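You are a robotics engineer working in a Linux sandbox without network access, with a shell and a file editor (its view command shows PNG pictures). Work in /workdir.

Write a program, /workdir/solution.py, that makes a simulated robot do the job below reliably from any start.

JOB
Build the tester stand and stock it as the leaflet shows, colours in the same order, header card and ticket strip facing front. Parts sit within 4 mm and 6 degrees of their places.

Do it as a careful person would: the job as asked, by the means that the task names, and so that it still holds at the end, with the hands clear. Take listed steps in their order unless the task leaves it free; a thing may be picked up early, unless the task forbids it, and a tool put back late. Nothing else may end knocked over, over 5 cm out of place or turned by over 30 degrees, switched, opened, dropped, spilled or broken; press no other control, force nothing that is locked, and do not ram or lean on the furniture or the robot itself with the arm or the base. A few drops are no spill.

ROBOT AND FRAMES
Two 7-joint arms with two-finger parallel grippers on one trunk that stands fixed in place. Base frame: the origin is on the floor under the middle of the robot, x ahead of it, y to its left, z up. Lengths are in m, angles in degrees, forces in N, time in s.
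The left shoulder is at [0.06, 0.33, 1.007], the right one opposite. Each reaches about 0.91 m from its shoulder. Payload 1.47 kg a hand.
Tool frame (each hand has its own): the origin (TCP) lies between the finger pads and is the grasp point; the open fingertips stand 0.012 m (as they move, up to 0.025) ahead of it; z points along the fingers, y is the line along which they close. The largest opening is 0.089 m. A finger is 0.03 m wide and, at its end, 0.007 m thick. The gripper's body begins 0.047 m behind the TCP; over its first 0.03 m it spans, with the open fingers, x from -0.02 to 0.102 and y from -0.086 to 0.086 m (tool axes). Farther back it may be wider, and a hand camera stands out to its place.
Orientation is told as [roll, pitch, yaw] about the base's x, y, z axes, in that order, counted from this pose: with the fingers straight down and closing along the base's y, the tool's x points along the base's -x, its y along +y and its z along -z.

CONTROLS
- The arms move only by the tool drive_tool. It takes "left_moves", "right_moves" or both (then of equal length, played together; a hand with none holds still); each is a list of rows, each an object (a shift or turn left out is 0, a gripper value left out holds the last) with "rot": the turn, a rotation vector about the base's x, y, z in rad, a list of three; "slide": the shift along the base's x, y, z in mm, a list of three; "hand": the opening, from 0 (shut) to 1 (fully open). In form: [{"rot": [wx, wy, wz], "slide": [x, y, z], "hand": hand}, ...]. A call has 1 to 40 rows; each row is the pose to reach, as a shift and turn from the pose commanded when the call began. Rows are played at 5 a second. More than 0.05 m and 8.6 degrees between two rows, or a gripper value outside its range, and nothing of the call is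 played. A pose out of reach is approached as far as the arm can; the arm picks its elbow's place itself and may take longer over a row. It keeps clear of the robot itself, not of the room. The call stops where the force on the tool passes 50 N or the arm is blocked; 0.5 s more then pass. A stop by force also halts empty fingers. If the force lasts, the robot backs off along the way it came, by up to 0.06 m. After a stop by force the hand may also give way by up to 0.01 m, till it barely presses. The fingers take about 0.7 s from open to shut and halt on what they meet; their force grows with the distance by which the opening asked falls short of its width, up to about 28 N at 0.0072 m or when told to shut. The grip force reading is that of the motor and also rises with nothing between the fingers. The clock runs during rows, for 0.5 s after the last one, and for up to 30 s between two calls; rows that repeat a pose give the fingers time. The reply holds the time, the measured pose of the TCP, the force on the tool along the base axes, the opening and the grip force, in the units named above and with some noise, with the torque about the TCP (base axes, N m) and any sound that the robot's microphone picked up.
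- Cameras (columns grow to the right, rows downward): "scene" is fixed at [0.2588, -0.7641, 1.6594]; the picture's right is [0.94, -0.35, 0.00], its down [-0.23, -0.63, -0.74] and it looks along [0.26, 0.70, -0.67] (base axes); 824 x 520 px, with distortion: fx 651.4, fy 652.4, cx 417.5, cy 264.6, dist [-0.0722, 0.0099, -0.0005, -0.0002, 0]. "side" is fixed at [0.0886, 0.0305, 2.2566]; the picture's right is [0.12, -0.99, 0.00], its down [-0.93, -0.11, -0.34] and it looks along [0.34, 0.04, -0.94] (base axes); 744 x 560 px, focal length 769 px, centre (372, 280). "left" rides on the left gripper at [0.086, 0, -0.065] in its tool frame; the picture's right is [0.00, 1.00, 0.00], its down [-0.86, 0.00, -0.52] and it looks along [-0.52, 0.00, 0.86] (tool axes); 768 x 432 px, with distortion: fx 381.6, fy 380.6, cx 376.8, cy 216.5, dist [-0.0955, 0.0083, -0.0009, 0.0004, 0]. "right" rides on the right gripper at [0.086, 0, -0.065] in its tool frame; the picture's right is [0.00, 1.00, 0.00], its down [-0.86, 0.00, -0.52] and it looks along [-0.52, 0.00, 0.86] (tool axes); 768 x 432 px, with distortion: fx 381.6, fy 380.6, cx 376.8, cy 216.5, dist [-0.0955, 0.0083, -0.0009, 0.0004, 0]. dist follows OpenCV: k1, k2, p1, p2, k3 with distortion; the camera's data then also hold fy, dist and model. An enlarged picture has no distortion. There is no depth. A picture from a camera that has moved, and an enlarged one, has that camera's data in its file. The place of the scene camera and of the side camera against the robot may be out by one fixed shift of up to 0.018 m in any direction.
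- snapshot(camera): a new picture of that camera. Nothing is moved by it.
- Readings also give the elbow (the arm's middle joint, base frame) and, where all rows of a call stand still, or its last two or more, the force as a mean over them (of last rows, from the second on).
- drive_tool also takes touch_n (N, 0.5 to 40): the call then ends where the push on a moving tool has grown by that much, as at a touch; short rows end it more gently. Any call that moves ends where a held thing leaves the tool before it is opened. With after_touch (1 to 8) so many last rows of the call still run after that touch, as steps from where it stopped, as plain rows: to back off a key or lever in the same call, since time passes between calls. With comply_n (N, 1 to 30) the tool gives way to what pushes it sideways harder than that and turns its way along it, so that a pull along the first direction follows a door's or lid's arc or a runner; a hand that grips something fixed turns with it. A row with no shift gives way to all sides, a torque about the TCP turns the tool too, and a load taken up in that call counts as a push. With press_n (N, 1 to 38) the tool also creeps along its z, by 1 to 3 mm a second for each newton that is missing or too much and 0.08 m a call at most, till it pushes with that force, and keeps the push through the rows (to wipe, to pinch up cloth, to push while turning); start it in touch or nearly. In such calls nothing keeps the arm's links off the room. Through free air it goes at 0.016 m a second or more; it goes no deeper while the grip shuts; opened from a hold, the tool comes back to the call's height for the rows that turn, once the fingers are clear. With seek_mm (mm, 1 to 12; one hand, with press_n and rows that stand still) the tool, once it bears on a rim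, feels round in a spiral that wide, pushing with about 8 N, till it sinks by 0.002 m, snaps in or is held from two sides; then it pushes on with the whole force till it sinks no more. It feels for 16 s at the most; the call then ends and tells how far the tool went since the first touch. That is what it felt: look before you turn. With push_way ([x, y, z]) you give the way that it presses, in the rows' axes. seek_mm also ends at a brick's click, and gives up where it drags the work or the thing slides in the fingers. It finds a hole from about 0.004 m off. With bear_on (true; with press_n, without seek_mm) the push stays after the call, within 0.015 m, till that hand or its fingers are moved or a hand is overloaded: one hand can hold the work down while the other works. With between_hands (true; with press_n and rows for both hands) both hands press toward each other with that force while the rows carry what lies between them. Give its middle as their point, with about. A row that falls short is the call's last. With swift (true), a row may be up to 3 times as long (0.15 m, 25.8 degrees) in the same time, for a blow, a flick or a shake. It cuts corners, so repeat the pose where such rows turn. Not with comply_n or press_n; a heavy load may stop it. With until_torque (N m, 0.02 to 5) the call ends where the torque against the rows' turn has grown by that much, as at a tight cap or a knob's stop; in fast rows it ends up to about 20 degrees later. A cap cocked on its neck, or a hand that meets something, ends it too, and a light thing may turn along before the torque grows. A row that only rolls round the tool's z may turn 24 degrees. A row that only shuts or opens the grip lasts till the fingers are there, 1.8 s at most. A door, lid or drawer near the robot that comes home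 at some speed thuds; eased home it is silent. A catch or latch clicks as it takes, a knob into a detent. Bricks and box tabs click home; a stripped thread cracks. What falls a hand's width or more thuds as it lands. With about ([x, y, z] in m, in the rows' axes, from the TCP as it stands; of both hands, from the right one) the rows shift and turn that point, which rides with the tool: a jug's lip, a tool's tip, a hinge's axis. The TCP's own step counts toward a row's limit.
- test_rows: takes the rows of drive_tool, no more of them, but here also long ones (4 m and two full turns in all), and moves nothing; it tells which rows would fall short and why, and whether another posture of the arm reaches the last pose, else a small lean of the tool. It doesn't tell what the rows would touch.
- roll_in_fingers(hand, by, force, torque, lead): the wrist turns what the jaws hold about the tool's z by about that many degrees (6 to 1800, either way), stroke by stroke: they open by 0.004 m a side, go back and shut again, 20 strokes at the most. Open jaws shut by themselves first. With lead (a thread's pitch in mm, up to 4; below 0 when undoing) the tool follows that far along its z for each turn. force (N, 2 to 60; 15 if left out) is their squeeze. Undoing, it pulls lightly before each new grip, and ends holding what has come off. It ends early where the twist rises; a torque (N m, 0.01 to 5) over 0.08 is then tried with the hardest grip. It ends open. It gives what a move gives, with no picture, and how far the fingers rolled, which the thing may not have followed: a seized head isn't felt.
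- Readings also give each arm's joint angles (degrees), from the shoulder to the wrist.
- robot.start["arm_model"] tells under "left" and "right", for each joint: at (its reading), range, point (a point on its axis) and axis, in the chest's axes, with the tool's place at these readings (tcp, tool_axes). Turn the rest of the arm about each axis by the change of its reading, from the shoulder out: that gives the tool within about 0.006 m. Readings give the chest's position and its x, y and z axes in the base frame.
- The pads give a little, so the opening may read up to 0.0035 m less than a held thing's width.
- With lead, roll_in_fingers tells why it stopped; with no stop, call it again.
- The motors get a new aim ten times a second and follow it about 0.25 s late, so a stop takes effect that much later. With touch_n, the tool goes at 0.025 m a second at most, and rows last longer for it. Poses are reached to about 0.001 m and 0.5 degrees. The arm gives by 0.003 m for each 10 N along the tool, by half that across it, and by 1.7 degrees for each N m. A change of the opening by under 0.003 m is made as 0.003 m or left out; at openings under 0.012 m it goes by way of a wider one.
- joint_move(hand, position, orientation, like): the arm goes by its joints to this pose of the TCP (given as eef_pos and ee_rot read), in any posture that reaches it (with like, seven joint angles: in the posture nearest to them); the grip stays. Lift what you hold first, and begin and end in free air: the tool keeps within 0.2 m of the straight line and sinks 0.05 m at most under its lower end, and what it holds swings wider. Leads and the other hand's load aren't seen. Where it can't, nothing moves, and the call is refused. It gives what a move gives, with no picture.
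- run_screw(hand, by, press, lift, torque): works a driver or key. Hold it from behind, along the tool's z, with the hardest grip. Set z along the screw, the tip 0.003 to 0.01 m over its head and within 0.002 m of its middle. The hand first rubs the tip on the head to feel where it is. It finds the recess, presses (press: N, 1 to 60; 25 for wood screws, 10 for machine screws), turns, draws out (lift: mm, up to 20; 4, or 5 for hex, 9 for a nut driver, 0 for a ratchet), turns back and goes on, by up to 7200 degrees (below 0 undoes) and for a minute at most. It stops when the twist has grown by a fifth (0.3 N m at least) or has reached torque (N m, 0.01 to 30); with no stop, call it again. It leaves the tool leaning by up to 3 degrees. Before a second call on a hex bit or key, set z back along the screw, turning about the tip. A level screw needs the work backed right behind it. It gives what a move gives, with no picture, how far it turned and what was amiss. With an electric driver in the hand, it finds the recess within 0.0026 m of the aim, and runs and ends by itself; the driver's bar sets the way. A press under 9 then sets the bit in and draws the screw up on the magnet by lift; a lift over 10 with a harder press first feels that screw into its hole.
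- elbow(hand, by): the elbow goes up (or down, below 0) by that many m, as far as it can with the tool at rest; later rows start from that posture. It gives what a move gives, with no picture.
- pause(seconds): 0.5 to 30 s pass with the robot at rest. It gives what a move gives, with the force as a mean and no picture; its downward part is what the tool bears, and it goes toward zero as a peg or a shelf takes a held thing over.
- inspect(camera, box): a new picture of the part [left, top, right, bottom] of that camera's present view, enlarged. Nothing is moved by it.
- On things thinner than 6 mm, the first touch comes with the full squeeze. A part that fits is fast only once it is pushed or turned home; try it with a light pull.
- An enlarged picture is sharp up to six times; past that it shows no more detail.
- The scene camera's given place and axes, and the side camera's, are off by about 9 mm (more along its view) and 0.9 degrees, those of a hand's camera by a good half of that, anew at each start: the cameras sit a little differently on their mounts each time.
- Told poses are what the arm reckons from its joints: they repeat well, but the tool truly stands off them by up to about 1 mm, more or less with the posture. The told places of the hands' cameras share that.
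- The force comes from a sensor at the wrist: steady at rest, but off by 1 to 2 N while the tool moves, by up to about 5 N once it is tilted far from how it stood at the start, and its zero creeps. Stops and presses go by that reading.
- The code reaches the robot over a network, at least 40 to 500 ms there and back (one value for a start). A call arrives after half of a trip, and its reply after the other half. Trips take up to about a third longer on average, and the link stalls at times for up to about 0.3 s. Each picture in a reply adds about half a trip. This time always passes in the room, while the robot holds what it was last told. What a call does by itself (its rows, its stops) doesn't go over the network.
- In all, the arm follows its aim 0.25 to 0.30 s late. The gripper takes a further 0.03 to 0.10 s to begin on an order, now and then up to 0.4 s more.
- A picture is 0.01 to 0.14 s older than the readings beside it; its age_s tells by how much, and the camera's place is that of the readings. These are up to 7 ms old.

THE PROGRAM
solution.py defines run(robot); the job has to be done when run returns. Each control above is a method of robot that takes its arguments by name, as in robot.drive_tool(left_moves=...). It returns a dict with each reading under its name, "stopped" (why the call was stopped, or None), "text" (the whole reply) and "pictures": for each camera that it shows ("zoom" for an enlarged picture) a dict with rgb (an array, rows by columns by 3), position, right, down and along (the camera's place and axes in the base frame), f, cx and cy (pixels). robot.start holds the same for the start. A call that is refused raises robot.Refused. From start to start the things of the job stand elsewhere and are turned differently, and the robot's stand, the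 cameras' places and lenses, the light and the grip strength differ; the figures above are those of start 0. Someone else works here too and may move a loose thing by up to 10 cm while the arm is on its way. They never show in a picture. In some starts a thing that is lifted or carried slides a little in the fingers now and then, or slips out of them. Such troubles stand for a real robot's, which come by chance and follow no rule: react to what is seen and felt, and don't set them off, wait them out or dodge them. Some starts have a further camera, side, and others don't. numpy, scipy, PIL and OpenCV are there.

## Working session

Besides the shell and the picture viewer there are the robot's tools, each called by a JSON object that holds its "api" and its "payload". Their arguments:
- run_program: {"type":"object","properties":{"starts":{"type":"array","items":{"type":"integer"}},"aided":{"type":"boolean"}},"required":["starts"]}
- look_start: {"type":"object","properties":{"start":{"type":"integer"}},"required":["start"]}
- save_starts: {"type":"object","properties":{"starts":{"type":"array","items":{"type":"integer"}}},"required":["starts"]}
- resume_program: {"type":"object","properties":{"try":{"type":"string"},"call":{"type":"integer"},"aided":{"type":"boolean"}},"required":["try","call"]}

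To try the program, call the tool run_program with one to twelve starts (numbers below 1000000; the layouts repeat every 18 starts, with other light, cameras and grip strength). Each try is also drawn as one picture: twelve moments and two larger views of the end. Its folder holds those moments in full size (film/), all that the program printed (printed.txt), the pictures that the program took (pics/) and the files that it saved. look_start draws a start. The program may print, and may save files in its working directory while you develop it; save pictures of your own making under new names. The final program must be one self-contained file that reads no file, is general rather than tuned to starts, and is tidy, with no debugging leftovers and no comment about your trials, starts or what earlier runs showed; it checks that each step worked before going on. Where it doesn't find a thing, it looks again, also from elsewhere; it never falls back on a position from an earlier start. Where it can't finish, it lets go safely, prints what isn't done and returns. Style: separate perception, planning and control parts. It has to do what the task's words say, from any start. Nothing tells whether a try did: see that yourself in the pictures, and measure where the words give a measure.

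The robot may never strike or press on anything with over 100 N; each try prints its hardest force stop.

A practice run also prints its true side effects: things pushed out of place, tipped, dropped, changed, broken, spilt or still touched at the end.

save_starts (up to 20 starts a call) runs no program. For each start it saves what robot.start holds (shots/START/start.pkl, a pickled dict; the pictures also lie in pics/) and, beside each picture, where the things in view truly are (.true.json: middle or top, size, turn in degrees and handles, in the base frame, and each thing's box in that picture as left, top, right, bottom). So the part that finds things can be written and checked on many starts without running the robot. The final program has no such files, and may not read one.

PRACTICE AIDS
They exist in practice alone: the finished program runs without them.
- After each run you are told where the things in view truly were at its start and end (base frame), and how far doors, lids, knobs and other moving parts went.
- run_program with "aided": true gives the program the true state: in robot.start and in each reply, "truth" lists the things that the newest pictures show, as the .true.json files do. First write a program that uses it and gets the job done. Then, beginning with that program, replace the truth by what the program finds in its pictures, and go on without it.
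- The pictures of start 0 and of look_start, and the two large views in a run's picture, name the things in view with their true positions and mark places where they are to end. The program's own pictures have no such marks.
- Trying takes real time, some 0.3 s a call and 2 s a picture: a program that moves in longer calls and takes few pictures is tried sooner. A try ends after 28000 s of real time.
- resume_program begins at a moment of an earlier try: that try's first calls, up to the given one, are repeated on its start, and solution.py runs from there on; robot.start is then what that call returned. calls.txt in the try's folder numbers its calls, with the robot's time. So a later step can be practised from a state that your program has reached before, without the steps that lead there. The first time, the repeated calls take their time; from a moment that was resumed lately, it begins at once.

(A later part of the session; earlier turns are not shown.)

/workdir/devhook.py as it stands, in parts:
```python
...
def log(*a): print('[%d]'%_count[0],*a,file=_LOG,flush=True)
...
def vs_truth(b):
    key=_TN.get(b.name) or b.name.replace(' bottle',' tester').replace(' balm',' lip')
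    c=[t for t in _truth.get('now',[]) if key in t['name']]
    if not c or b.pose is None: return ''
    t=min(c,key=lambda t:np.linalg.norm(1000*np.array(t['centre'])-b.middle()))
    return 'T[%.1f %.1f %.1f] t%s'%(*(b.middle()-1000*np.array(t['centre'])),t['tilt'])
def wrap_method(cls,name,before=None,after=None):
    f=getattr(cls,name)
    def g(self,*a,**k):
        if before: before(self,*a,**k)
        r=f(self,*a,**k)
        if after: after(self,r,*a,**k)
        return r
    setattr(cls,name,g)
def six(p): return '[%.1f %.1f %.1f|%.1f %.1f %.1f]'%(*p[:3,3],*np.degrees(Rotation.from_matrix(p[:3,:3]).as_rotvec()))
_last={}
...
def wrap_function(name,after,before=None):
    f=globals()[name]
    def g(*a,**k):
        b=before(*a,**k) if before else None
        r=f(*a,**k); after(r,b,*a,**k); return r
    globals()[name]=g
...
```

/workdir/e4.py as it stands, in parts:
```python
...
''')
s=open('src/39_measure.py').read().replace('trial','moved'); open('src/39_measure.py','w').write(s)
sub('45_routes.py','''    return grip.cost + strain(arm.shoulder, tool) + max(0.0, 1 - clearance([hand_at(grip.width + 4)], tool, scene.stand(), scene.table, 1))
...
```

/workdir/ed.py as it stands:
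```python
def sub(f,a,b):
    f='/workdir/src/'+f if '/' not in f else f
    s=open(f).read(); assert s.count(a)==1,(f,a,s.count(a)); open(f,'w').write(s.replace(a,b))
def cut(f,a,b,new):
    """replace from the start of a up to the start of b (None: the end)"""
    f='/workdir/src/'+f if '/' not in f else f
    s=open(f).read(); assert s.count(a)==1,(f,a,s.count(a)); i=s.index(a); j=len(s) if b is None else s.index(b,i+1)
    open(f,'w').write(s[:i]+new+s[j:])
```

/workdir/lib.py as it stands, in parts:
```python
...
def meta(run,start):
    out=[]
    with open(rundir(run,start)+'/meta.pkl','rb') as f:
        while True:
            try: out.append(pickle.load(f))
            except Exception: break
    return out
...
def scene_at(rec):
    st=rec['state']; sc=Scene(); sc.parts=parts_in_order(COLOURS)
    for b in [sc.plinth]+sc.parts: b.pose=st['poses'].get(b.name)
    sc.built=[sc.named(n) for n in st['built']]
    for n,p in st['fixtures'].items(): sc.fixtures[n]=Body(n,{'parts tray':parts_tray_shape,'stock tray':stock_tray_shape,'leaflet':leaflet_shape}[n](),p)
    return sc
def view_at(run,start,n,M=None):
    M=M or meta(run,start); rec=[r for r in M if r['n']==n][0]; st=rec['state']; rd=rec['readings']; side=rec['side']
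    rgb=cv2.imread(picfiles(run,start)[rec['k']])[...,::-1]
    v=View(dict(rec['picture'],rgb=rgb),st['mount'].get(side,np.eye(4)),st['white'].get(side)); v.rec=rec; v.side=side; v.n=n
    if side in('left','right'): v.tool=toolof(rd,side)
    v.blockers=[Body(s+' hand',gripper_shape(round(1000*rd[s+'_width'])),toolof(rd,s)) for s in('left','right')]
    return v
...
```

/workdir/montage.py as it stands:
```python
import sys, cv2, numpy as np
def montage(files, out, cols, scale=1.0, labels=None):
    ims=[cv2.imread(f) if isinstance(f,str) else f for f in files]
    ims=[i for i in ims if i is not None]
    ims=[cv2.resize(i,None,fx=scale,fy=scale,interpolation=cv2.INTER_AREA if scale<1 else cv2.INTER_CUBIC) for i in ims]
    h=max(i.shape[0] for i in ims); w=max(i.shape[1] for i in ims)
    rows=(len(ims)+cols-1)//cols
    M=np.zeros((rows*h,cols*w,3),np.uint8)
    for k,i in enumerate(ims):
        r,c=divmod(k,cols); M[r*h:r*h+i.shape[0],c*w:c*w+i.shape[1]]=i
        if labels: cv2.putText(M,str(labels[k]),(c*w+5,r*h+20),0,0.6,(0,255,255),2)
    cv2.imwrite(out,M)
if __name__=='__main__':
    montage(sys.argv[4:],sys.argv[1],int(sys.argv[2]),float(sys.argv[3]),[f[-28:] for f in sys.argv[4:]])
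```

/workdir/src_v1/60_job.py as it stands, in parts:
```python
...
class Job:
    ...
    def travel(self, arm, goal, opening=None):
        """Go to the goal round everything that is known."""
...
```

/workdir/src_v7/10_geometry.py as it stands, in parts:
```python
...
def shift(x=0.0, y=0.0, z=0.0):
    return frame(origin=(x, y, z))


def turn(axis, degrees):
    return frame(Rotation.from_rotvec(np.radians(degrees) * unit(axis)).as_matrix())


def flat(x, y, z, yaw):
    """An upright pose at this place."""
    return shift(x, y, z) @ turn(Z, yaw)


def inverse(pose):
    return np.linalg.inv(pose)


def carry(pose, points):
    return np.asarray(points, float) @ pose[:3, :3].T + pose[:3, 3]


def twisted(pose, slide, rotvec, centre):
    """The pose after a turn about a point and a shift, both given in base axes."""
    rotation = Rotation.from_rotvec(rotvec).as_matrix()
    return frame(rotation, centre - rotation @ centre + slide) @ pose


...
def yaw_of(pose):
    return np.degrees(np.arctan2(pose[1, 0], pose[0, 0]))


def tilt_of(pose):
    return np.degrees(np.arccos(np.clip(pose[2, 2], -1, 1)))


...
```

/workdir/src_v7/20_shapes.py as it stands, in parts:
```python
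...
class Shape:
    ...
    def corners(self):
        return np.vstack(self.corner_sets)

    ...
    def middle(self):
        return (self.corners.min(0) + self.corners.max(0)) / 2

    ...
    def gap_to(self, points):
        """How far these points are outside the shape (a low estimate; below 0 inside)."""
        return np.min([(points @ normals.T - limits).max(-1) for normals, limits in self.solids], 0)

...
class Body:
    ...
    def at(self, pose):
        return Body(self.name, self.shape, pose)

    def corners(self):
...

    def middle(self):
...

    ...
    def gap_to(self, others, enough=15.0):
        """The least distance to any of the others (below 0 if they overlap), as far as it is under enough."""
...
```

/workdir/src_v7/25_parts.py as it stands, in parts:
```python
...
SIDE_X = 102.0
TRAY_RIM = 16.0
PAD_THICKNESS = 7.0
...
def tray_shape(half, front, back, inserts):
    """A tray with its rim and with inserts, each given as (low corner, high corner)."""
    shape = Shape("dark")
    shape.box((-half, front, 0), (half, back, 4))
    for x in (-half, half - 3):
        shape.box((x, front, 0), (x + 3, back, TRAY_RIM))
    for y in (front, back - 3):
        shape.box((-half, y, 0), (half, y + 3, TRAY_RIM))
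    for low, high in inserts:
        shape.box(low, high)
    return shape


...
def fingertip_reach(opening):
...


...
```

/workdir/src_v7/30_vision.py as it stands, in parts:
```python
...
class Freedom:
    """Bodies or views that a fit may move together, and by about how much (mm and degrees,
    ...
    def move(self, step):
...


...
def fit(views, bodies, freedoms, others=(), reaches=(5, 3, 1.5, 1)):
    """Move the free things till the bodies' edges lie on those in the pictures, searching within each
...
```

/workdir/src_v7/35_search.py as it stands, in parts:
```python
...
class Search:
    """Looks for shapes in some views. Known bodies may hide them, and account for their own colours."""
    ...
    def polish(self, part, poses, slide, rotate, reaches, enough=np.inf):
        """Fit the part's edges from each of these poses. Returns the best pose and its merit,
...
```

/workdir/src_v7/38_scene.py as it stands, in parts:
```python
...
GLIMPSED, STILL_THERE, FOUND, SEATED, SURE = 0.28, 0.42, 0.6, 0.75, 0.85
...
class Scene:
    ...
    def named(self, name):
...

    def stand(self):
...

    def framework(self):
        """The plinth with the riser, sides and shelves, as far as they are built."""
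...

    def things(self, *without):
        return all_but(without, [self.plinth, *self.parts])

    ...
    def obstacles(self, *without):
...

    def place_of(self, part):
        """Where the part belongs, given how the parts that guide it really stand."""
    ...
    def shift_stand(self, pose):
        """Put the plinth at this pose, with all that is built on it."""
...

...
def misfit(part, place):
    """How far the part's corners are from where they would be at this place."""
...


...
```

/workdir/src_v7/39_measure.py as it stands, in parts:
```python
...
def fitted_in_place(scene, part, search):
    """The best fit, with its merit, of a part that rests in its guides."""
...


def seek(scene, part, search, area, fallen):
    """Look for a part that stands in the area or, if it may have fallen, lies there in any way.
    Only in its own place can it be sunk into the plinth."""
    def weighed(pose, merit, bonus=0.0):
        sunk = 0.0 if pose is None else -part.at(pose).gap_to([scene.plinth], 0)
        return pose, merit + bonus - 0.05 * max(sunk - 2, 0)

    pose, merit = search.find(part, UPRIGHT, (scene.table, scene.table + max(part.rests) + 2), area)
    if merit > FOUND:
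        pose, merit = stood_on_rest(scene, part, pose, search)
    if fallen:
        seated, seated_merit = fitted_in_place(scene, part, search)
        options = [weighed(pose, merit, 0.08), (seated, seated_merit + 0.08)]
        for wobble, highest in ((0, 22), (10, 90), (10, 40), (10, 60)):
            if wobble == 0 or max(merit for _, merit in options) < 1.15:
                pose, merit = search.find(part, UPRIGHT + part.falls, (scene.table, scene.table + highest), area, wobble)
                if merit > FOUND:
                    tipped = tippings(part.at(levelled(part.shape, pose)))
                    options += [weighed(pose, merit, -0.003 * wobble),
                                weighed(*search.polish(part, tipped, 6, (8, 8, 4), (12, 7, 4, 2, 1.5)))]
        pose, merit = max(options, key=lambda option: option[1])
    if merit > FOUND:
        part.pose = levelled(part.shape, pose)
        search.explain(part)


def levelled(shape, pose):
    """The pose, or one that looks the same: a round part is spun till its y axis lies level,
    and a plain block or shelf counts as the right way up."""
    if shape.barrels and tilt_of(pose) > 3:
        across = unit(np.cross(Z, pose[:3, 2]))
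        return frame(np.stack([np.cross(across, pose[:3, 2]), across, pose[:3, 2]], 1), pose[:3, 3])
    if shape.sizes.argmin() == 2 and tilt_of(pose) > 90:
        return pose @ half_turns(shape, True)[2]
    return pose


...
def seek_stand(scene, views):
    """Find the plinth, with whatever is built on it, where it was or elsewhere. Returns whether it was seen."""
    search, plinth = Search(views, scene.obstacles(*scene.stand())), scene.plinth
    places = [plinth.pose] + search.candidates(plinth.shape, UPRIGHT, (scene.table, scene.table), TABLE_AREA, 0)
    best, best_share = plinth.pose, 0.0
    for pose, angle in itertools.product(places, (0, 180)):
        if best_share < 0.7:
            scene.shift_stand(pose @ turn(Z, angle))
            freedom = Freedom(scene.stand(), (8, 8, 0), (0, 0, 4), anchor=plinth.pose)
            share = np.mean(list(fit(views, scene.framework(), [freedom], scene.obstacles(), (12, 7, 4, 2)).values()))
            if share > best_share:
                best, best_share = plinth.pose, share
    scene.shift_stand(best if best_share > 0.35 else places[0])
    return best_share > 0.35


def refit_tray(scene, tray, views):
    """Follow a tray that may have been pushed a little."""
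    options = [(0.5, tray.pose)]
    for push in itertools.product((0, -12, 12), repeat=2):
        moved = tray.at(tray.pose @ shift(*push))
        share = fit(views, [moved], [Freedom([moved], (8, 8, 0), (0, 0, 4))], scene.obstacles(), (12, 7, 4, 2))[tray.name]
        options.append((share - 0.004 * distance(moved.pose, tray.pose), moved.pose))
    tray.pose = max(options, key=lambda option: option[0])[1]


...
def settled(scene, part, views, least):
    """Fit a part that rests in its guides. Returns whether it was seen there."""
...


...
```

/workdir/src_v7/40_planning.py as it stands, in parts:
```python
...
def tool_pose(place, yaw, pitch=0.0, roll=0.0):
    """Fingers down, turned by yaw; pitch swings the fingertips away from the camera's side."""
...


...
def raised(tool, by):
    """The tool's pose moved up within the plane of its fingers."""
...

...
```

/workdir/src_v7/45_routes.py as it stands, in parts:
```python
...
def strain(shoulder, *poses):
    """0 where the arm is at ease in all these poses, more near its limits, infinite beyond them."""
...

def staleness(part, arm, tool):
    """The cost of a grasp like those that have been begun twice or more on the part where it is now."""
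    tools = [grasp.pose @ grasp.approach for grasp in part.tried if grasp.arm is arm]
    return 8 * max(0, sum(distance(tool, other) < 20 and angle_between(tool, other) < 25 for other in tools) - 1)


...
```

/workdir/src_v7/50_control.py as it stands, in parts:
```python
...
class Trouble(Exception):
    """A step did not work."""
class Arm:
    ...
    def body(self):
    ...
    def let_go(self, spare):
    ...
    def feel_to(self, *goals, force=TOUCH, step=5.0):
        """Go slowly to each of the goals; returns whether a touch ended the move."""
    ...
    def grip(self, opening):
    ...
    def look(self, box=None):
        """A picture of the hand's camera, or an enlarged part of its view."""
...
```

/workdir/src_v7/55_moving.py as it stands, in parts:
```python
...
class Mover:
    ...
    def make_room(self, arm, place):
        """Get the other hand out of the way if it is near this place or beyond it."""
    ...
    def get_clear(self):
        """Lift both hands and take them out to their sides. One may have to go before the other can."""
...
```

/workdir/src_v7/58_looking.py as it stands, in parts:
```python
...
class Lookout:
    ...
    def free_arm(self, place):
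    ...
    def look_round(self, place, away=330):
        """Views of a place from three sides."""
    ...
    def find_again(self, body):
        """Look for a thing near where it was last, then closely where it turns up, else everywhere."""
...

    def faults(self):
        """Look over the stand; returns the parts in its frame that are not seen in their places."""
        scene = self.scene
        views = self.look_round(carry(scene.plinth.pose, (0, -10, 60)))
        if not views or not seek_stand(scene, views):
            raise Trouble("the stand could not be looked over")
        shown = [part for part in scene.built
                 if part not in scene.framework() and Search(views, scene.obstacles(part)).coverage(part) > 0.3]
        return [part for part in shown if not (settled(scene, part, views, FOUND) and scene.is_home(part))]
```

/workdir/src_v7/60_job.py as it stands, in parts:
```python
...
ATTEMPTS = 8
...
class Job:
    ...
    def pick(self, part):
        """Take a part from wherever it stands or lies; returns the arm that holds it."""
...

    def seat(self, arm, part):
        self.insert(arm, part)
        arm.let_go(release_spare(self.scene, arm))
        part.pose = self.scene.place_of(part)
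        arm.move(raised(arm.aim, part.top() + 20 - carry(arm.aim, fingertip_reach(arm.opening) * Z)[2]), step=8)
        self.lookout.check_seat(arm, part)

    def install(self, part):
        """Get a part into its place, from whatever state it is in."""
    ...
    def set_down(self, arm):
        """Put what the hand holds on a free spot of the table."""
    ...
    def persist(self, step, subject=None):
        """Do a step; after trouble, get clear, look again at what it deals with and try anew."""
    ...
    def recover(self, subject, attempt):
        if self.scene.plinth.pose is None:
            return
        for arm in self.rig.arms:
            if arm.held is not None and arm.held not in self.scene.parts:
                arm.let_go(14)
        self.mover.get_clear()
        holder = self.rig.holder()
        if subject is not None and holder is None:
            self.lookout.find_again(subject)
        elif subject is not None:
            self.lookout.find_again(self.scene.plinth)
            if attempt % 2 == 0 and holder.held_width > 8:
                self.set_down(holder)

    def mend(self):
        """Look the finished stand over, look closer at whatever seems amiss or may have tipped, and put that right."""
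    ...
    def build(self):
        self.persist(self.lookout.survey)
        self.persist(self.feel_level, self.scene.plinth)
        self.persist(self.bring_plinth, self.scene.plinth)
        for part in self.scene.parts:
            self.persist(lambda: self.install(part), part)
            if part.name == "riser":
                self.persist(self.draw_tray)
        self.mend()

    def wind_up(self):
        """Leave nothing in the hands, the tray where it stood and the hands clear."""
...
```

View /workdir/view/a.png

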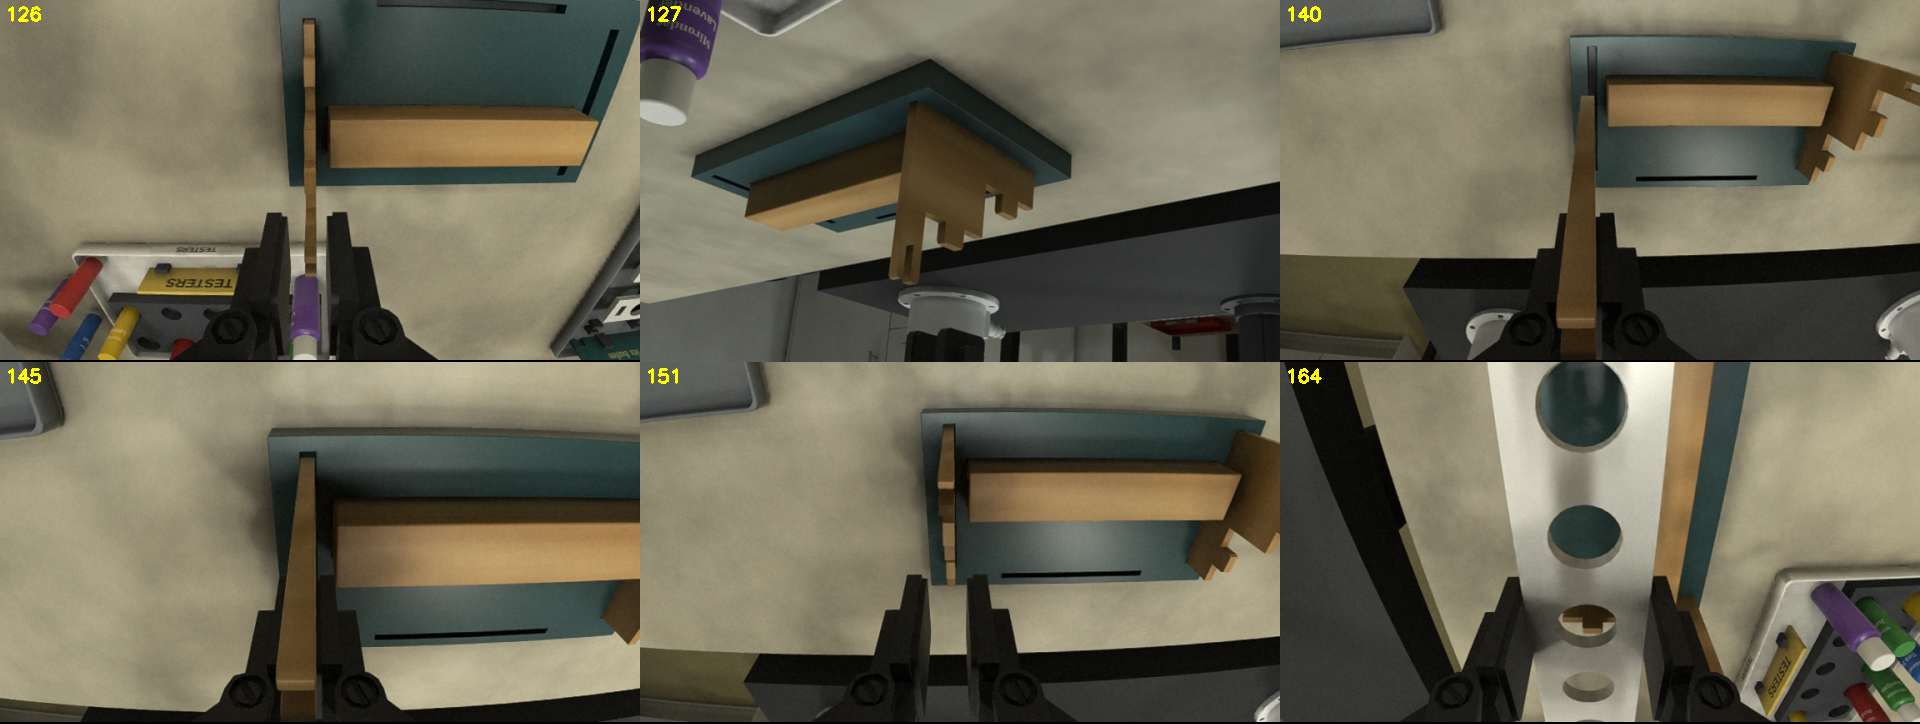

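```bash
cd /workdir && cat ed.py && python3 - <<'E'
from ed import *
sub('src/39_measure.py','''    scene.shift_stand(best if best_share > 0.35 else places[0])
    return best_share > 0.35
''','''    scene.shift_stand(best if best_share > 0.35 else places[0])
    if best_share > 0.35:
        refit_framework(scene, views)
    return best_share > 0.35


def refit_framework(scene, views):
    """Fit the plinth with the riser, and then each side and shelf by itself: the sides can tip in their slots."""
    freedom = Freedom(scene.stand(), (8, 8, 0), (0, 0, 4), anchor=scene.plinth.pose)
    fit(views, scene.framework()[:2], [freedom], scene.obstacles(), (7, 4, 2, 1))
    for part in scene.framework()[2:]:
        settled(scene, part, views, FOUND)
''')
sub('src/39_measure.py','''        pose, merit = max(options, key=lambda option: option[1])
    if merit > FOUND:
''','''        pose, merit = max(options, key=lambda option: option[1])
        if merit > FOUND and part.falls and tilt_of(pose) > 45:
            pose = laid_flat(scene, part.at(levelled(part.shape, pose)), search, merit - 0.15)
    if merit > FOUND:
''')
sub('src/39_measure.py','''def levelled(shape, pose):''','''def laid_flat(scene, body, search, least):
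    """The pose of a fallen body. If nothing props it up, it lies flat on the table or in a tray,
    which is more exact than pictures tell."""
    upward = body.pose[2, :3]
    face = np.sign(upward) * (np.abs(upward) == np.abs(upward).max())
    righting = Rotation.align_vectors(Z, body.pose[:3, :3] @ face)[0].as_rotvec()
    level = body.at(twisted(body.pose, 0, righting, body.middle()))
    for height in (0, TRAY_FLOOR):
        laid = level.at(shift(z=scene.table + height - level.corners()[:, 2].min()) @ level.pose)
        if np.abs(laid.corners() - body.corners()).max() < 12 and laid.gap_to(search.known, 0) > -0.3:
            pose, merit = search.polish(body, [laid.pose], (4, 4, 0), (0, 0, 4), (4, 2, 1.5))
            return pose if merit > least else body.pose
    return body.pose


def levelled(shape, pose):''')
sub('src/25_parts.py','TRAY_RIM = 16.0','TRAY_FLOOR, TRAY_RIM = 4.0, 16.0')
sub('src/25_parts.py','(half, back, 4))','(half, back, TRAY_FLOOR))')
sub('src/38_scene.py','''    def things(self, *without):''','''    def tipped_sides(self):
        return [side for side in self.framework()[2:4] if tilt_of(side.pose) > 3]

    def things(self, *without):''')
sub('src/45_routes.py','''def staleness(part, arm, tool):''','''def round_post(scene, side, arm):
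    """The pose in which the fingers lie on either face of a side's tall post, if it stands upright."""
    poses = [scene.place_of(side) @ tool_pose((0, 52, 90 + fingertip_reach(8)), yaw) for yaw in (90, 270)]
    return min(poses, key=lambda pose: strain(arm.shoulder, pose))


def staleness(part, arm, tool):''')
sub('src/58_looking.py','''    def faults(self):
        """Look over the stand; returns the parts in its frame that are not seen in their places."""
        scene = self.scene
        views = self.look_round(carry(scene.plinth.pose, (0, -10, 60)))
        if not views or not seek_stand(scene, views):
            raise Trouble("the stand could not be looked over")
''','''    def look_over(self):
        """Measure the stand's framework from three sides; returns the views."""
        views = self.look_round(carry(self.scene.plinth.pose, (0, -10, 60)))
        if not views or not seek_stand(self.scene, views):
            raise Trouble("the stand could not be looked over")
        return views

    def faults(self):
        """Look over the stand; returns the parts in its framework that are not seen in their places."""
        scene, views = self.scene, self.look_over()
''')
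sub('src/60_job.py','''    def seat(self, arm, part):''','''    def square_up(self):
        """See whether the sides have tipped in their slots, and right them by closing the fingers round their posts."""
        for _ in range(ATTEMPTS):
            self.lookout.look_over()
            if not self.scene.tipped_sides():
                return
            side = self.scene.tipped_sides()[0]
            arm = self.lookout.free_arm(side.middle())
            tool = round_post(self.scene, side, arm)
            self.mover.make_room(arm, side.middle())
            self.mover.travel(arm, raised(tool, 50), 44)
            if arm.feel_to(tool):
                raise Trouble(f"the hand met something at the {side.name}")
            for opening in (32, 24, 16, 8, 24):
                arm.grip(opening)
            arm.move(raised(tool, 50), step=8)
        raise Trouble("the sides do not stay upright")

    def seat(self, arm, part):''')
sub('src/60_job.py','''        holder = self.rig.holder()
        if subject is not None and holder is None:
            self.lookout.find_again(subject)
        elif subject is not None:
            self.lookout.find_again(self.scene.plinth)
            if attempt % 2 == 0 and holder.held_width > 8:
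                self.set_down(holder)
''','''        if subject is None:
            return
        holder = self.rig.holder()
        self.lookout.find_again(self.scene.plinth if holder else subject)
        if self.scene.tipped_sides():
            self.square_up()
        elif holder and attempt % 2 == 0 and holder.held_width > 8:
            self.set_down(holder)
''')
sub('src/60_job.py','''                self.persist(self.draw_tray)
''','''                self.persist(self.draw_tray)
            elif part.name == "high shelf":
                self.persist(self.square_up)
''')
E
./build.sh && python3 t45.py
```

```text
def sub(f,a,b):
    f='/workdir/src/'+f if '/' not in f else f
    s=open(f).read(); assert s.count(a)==1,(f,a,s.count(a)); open(f,'w').write(s.replace(a,b))
def cut(f,a,b,new):
    """replace from the start of a up to the start of b (None: the end)"""
    f='/workdir/src/'+f if '/' not in f else f
    s=open(f).read(); assert s.count(a)==1,(f,a,s.count(a)); i=s.index(a); j=len(s) if b is None else s.index(b,i+1)
    open(f,'w').write(s[:i]+new+s[j:])
2571 solution.py
used once []
lines 2572 >120: 13 >130: 0 max 125
[(17, '# Geometry (all lengths in mm, poses as 4 x 4 matrices)'), (106, '# Shapes: what the parts and the gripper look like'), (109, '# A cue is a mix of log R, G, B that is higher on a part than beside it.'), (322, '# Part frames: x along the stand (to the right as seen from its front), y to the back, z up from the foot.'), (329, "FULL_LEAN = 4.7  # how far the ticket strip's top goes aside when it tips in that slot"), (583, '# Perception: pictures, edges and the fitting of poses'), (586, '# In the plane of log(R/G) and log(B/G): hue and its width in degrees, faintest and clear chroma.'), (748, '    # The cue picks the edge; its exact place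 is the steepest change of the plain colours.'), (834, '# Perception: finding parts by their colours'), (1024, '# Perception: what is known of the table'), (1382, '# Planning: reach, paths and grasps'), (1752, '# Control: the arms, the grippers and their cameras'), (1979, '# Looking about'), (2203, '# The job'), (2217, '    # ---- the plinth and the tray ----'), (2307, '    # ---- the parts ----'), (2494, '    # ---- the whole ----')]
[]
```

```bash
cd /workdir && cat > t64.py <<'E'
from lib import *
import re,sys,time
from multiprocessing import Pool
def one(d):
    run,start=int(d[5:8]),int(d.split('start')[1]); L=open(d+'/log.txt').read()
    m=re.findall(r'\[(\d+)\] FAULTS\?',L)
    if not m: return ''
    M=meta(run,start); n0=int(m[0]); ns=[r['n'] for r in M if r['n']>n0 and 'k' in r][:3]
    V=[view_at(run,start,n,M) for n in ns]; sc=scene_at(V[0].rec); old={b.name:b.pose for b in sc.stand()}
    t=time.time(); ok=seek_stand(sc,V)
    rel=lambda P,n:inverse(P['plinth']@sc.named(n).seat)@P[n]
    new={b.name:b.pose for b in sc.stand()}
    return '%s %s plinth %s tilt %.1f %.1f  low %s->%s high %s->%s %.1fs'%(d[5:],ok,(inverse(old['plinth'])@new['plinth'])[:2,3].round(1),*[tilt_of(s.pose) for s in sc.framework()[2:4]],
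        rel(old,'low shelf')[:2,3].round(1),rel(new,'low shelf')[:2,3].round(1),rel(old,'high shelf')[:2,3].round(1),rel(new,'high shelf')[:2,3].round(1),time.time()-t)
D=sorted(glob.glob('runs/036_*')+glob.glob('runs/038_*')+glob.glob('runs/031_*')+glob.glob('runs/030_*'))
with Pool(4) as p:
    for r in p.map(one,D):
        if r: print(r)
E
python3 t64.py
```

```text
030_start110 True plinth [-0.6 -0.3] tilt 0.4 0.4  low [ 0.3 -0.5]->[0.4 1.3] high [0. 0.]->[0.3 0.1] 9.7s
030_start111 True plinth [1.  0.7] tilt 0.2 0.6  low [-0.4 -0.6]->[-0.6  1. ] high [-0.2  0.9]->[-0.5  0.3] 9.5s
030_start112 True plinth [-2.   0.4] tilt 1.6 1.1  low [-0.1 -0.4]->[2.  0.8] high [-0.4  0.4]->[2.3 0.7] 9.6s
030_start113 True plinth [0.3 0.4] tilt 0.3 0.3  low [-0.7 -0.1]->[-0.6  1. ] high [-0.3 -0.1]->[0.2 0.3] 9.3s
030_start114 True plinth [-1.   1.2] tilt 1.0 0.5  low [ 0.2 -0.4]->[-0.2  1.2] high [0.4 0.7]->[0.3 0.7] 9.5s
030_start115 True plinth [0.9 0.4] tilt 0.7 0.6  low [-1.1  0.6]->[-1.5  1.3] high [-0.6  1.1]->[-1.1  1.3] 4.4s
030_start116 True plinth [-0.1  0.5] tilt 0.4 0.5  low [-0.   0.5]->[-0.1  0.9] high [0.1 0.9]->[0.  0.9] 4.5s
030_start117 True plinth [-0.7 -0.6] tilt 0.9 0.1  low [ 0.4 -0.1]->[0.4 1. ] high [-0.2  1. ]->[-0.2  1.1] 8.6s
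031_start120 True plinth [0.1 0.3] tilt 0.8 0.2  low [ 0.2 -0.1]->[-0.1  1. ] high [-0.1  0.9]->[0.1 0.6] 9.2s
031_start121 True plinth [-0.9  0.3] tilt 0.7 1.0  low [-0.2 -0. ]->[0.1 1.3] high [-0.5  0.2]->[-0.1  0.7] 8.7s
031_start122 True plinth [-0.6  1.2] tilt 0.6 0.4  low [-0. -0.]->[0.2 1.1] high [-0.1  0.5]->[0.3 0.6] 9.3s
031_start123 True plinth [0.5 0.8] tilt 0.5 0.3  low [-0.   0.5]->[-0.4  1.1] high [-0.1  0.6]->[-0.2  0.7] 3.4s
031_start124 True plinth [ 0.1 -0.2] tilt 0.2 0.5  low [ 0.5 -0.2]->[0.6 1.4] high [-0.2  0.6]->[-0.2  1.6] 8.9s
031_start126 True plinth [0.4 0.9] tilt 0.7 0.9  low [0.3 0.3]->[0.4 1.3] high [-0.1  0.7]->[0.  0.8] 9.1s
031_start127 True plinth [-0.4  0. ] tilt 0.8 0.3  low [-0.1 -0.6]->[-0.2  1.2] high [ 0.4 -0.5]->[0.4 0.3] 8.2s
036_start130 True plinth [ 0.1 -0.1] tilt 0.5 0.4  low [ 0.2 -0.1]->[-0.1  0.8] high [0.3 1. ]->[-0.3  0.9] 8.5s
036_start131 True plinth [-0.8  0.2] tilt 0.4 0.4  low [-0.1  0.4]->[-0.2  0.8] high [-0.   0.7]->[-0.   0.7] 3.6s
036_start132 True plinth [-0.9  0.1] tilt 0.3 0.3  low [-0.  -0.7]->[0.3 1.4] high [0.  0.3]->[0.3 0.7] 8.6s
036_start133 True plinth [ 1.9 -0.7] tilt 0.7 0.7  low [-0.7 -0.3]->[-1.1  1.5] high [0.3 0.8]->[-0.5  1.5] 8.9s
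036_start134 True plinth [ 0.7 -1.1] tilt 0.6 0.7  low [0.1 0.2]->[-0.2  1.1] high [0.4 0.1]->[0.3 1.4] 8.5s
036_start135 True plinth [-0.9  0.2] tilt 0.2 0.3  low [ 0. -0.]->[-0.1  1.3] high [-0.1  0.1]->[-0.2  0.4] 7.8s
036_start136 True plinth [-0.1 -0.3] tilt 0.6 0.6  low [ 0.  -0.1]->[0.5 1.4] high [0.3 0.5]->[0.5 0.8] 9.0s
036_start137 True plinth [0.1 1.3] tilt 0.2 0.6  low [-0.8 -0.5]->[-1.1  0.9] high [-0.3 -0.2]->[-0.7  0.3] 4.7s
038_start633948 True plinth [-0.1  0.7] tilt 0.8 1.4  low [-1.1  0.1]->[-1.2  1.4] high [-0.6  0.5]->[-0.6  0.7] 7.9s
038_start769665 True plinth [0.1 0.4] tilt 0.3 1.0  low [-0.2 -0.3]->[-0.6  1. ] high [-0.5 -0.1]->[-0.9  0.3] 4.0s
```

```bash
cd /workdir && python3 - <<'E'
from ed import *
cut('39_measure.py','def refit_framework','def refit_tray','''def refit_framework(scene, views):
    """Fit the plinth with the riser, and then follow any side that has tipped in its slot or been righted."""
    freedoms = [Freedom(scene.stand(), (8, 8, 0), (0, 0, 4), anchor=scene.plinth.pose)]
    freedoms += [Freedom([view], 1, 0.2) for view in views]
    fit(views, scene.framework()[:2], freedoms, scene.obstacles(), (7, 4, 2, 1))
    for part in scene.framework()[2:]:
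        pose, merit = fitted_in_place(scene, part, Search(views, scene.obstacles(part)))
        if merit > FOUND and np.abs(misfit(part, pose)).max() > MOVED:
            part.pose = pose


''')
E
sed -i 's/^from multiprocessing import Pool/from multiprocessing import Pool\nimport lib; lib.MOVED=0/' t64.py; python3 t64.py
```

```text
030_start110 True plinth [-0.3  0.7] tilt 0.2 1.1  low [ 0.3 -0.5]->[0.4 1. ] high [0. 0.]->[0.3 0.1] 9.8s
030_start111 True plinth [0.9 0.5] tilt 0.1 0.3  low [-0.4 -0.6]->[-0.5  1.2] high [-0.2  0.9]->[-0.6  0.6] 9.7s
030_start112 True plinth [-0.5  0.1] tilt 0.4 0.4  low [-0.1 -0.4]->[0.1 1.2] high [-0.4  0.4]->[0.  0.9] 9.8s
030_start113 True plinth [0.6 0.4] tilt 0.2 0.4  low [-0.7 -0.1]->[-0.8  1. ] high [-0.3 -0.1]->[-0.2  0.3] 9.6s
030_start114 True plinth [-0.4  1.1] tilt 0.7 1.1  low [ 0.2 -0.4]->[-0.5  1.1] high [0.4 0.7]->[-0.2  0.8] 9.8s
030_start115 True plinth [0.5 0.4] tilt 0.7 0.5  low [-1.1  0.6]->[-1.3  1.1] high [-0.6  1.1]->[-0.8  1. ] 4.3s
030_start116 True plinth [-0.1  0.5] tilt 0.3 0.3  low [-0.   0.5]->[-0.2  0.8] high [0.1 0.9]->[0.  0.8] 4.3s
030_start117 True plinth [-0.9 -0.7] tilt 0.8 0.3  low [ 0.4 -0.1]->[0.5 1. ] high [-0.2  1. ]->[-0.2  1.2] 9.8s
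031_start120 True plinth [0.1 0.1] tilt 0.6 0.2  low [ 0.2 -0.1]->[-0.3  1. ] high [-0.1  0.9]->[-0.   0.5] 9.4s
031_start121 True plinth [-0.5  0.2] tilt 1.1 0.8  low [-0.2 -0. ]->[-0.1  1.4] high [-0.5  0.2]->[-0.5  0.7] 9.1s
031_start122 True plinth [-0.5  1.2] tilt 0.2 0.4  low [-0. -0.]->[0.2 1. ] high [-0.1  0.5]->[0.2 0.5] 9.3s
031_start123 True plinth [0.3 0.7] tilt 0.5 0.4  low [-0.   0.5]->[-0.3  1.2] high [-0.1  0.6]->[-0.1  0.7] 3.9s
031_start124 True plinth [ 0.4 -0.4] tilt 0.5 0.5  low [ 0.5 -0.2]->[0.2 1.3] high [-0.2  0.6]->[-0.9  1.5] 8.7s
031_start126 True plinth [0.8 0.8] tilt 0.6 0.9  low [0.3 0.3]->[0.1 1.3] high [-0.1  0.7]->[-0.2  0.8] 9.4s
031_start127 True plinth [-0.3 -0.3] tilt 0.8 0.3  low [-0.1 -0.6]->[-0.3  1.1] high [ 0.4 -0.5]->[0.3 0.3] 9.6s
036_start130 True plinth [ 0.2 -0.4] tilt 0.2 0.4  low [ 0.2 -0.1]->[-0.2  0.7] high [0.3 1. ]->[-0.4  0.9] 9.8s
036_start131 True plinth [-0.7 -0. ] tilt 0.3 0.4  low [-0.1  0.4]->[-0.3  1.1] high [-0.   0.7]->[-0.2  1. ] 4.7s
036_start132 True plinth [-0.2  0. ] tilt 0.1 0.2  low [-0.  -0.7]->[-0.1  1.3] high [0.  0.3]->[-0.3  0.8] 9.6s
036_start133 True plinth [ 1.4 -0.8] tilt 0.7 0.6  low [-0.7 -0.3]->[-1.1  1.4] high [0.3 0.8]->[-0.3  1. ] 10.1s
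036_start134 True plinth [ 0.9 -1. ] tilt 0.7 0.7  low [0.1 0.2]->[-0.1  0.8] high [0.4 0.1]->[0.1 0.8] 10.5s
036_start135 True plinth [-1.1  0.1] tilt 0.1 0.3  low [ 0. -0.]->[-0.1  1.3] high [-0.1  0.1]->[-0.1  0.4] 8.1s
036_start136 True plinth [-0.  -0.2] tilt 0.5 0.5  low [ 0.  -0.1]->[0.5 1.1] high [0.3 0.5]->[0.5 0.3] 9.5s
036_start137 True plinth [0.1 1.2] tilt 0.4 0.1  low [-0.8 -0.5]->[-1.1  0.8] high [-0.3 -0.2]->[-0.7  0.4] 5.6s
038_start633948 True plinth [0.1 0.5] tilt 0.7 1.2  low [-1.1  0.1]->[-1.3  1.3] high [-0.6  0.5]->[-0.7  0.8] 8.7s
038_start769665 True plinth [ 0.  -0.2] tilt 0.4 0.4  low [-0.2 -0.3]->[-0.7  1.1] high [-0.5 -0.1]->[-0.9  0.5] 4.2s
```

```bash
cd /workdir && python3 - <<'E'
from ed import *
sub('39_measure.py','.max() > MOVED:','.max() > 2.5:')
E
cat > exp5.py <<'E'

# experiment: tip the sides on purpose, and let the strip fall flat on the table
wrap_method(Lookout,'look_over',None,lambda L,r:log('LOOKED',[(p.name,six(inverse(L.scene.plinth.pose@p.seat)@p.pose),vs_truth(p)) for p in L.scene.framework()[2:]]))
wrap_function('laid_flat',lambda r,b,s,body,se,l:log('  laid',body.name,'change',six(inverse(body.pose)@r),'m%.2f least %.2f'%(_last['merit'],l),vs_truth(body.at(r))))
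def _tip(self,name,way):
    side=self.scene.named(name); arm=self.lookout.free_arm(side.middle()); tool=round_post(self.scene,side,arm)
    self.mover.make_room(arm,side.middle()); self.mover.travel(arm,raised(tool,50),30); arm.move(tool,step=8); arm.grip(9)
    arm.move(shift(*way*10.5*self.scene.plinth.pose[:3,0])@tool,step=2); arm.grip(24); arm.move(raised(arm.aim,50),step=8)
    arm.look(); log('TIPPED',name,way,[(t['name'],t['tilt']) for t in _truth['now'] if 'side' in t['name']])
def _build(self):
    scene=self.scene; seed=int(abs(self.rig.readings['left_eef_pos'][0]*1e4+self.rig.readings['right_eef_pos'][1]*1e5)); rng=np.random.default_rng(seed)
    self.persist(self.lookout.survey); self.persist(self.feel_level, scene.plinth); self.persist(self.bring_plinth, scene.plinth)
    when=['left side','left side','low shelf','high shelf','blue bottle'][seed%5]; log('WHEN',when)
    for part in scene.parts[:7]+scene.parts[15:]:
        if part.name=='ticket strip':
            arm=self.pick(part); x,y=[(436,-394),(330,-300),(520,-430),(350,-200),(560,30)][int(rng.integers(5))]
            goal=flat(x,y,scene.table+30,rng.uniform(-40,40)+yaw_of(part.pose))@turn(X,rng.choice([-25,25]))@inverse(arm.in_hand)
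            try: self.mover.make_room(arm,goal[:3,3]); self.mover.travel(arm,goal)
            except Trouble: pass
            arm.let_go(30); log('DROPPED strip'); self.mover.get_clear(); self.lookout.find_again(part)
        self.persist(lambda:self.install(part),part)
        if part.name==when: _tip(self,str(rng.choice(['left side','right side'])),int(rng.choice([-1,1])))
        if part.name=='riser': self.persist(self.draw_tray)
        if part.name=='high shelf': self.persist(self.square_up)
    self.mend()
Job.build=_build
E
./build.sh exp5.py
```

```text
2696 solution.py
```

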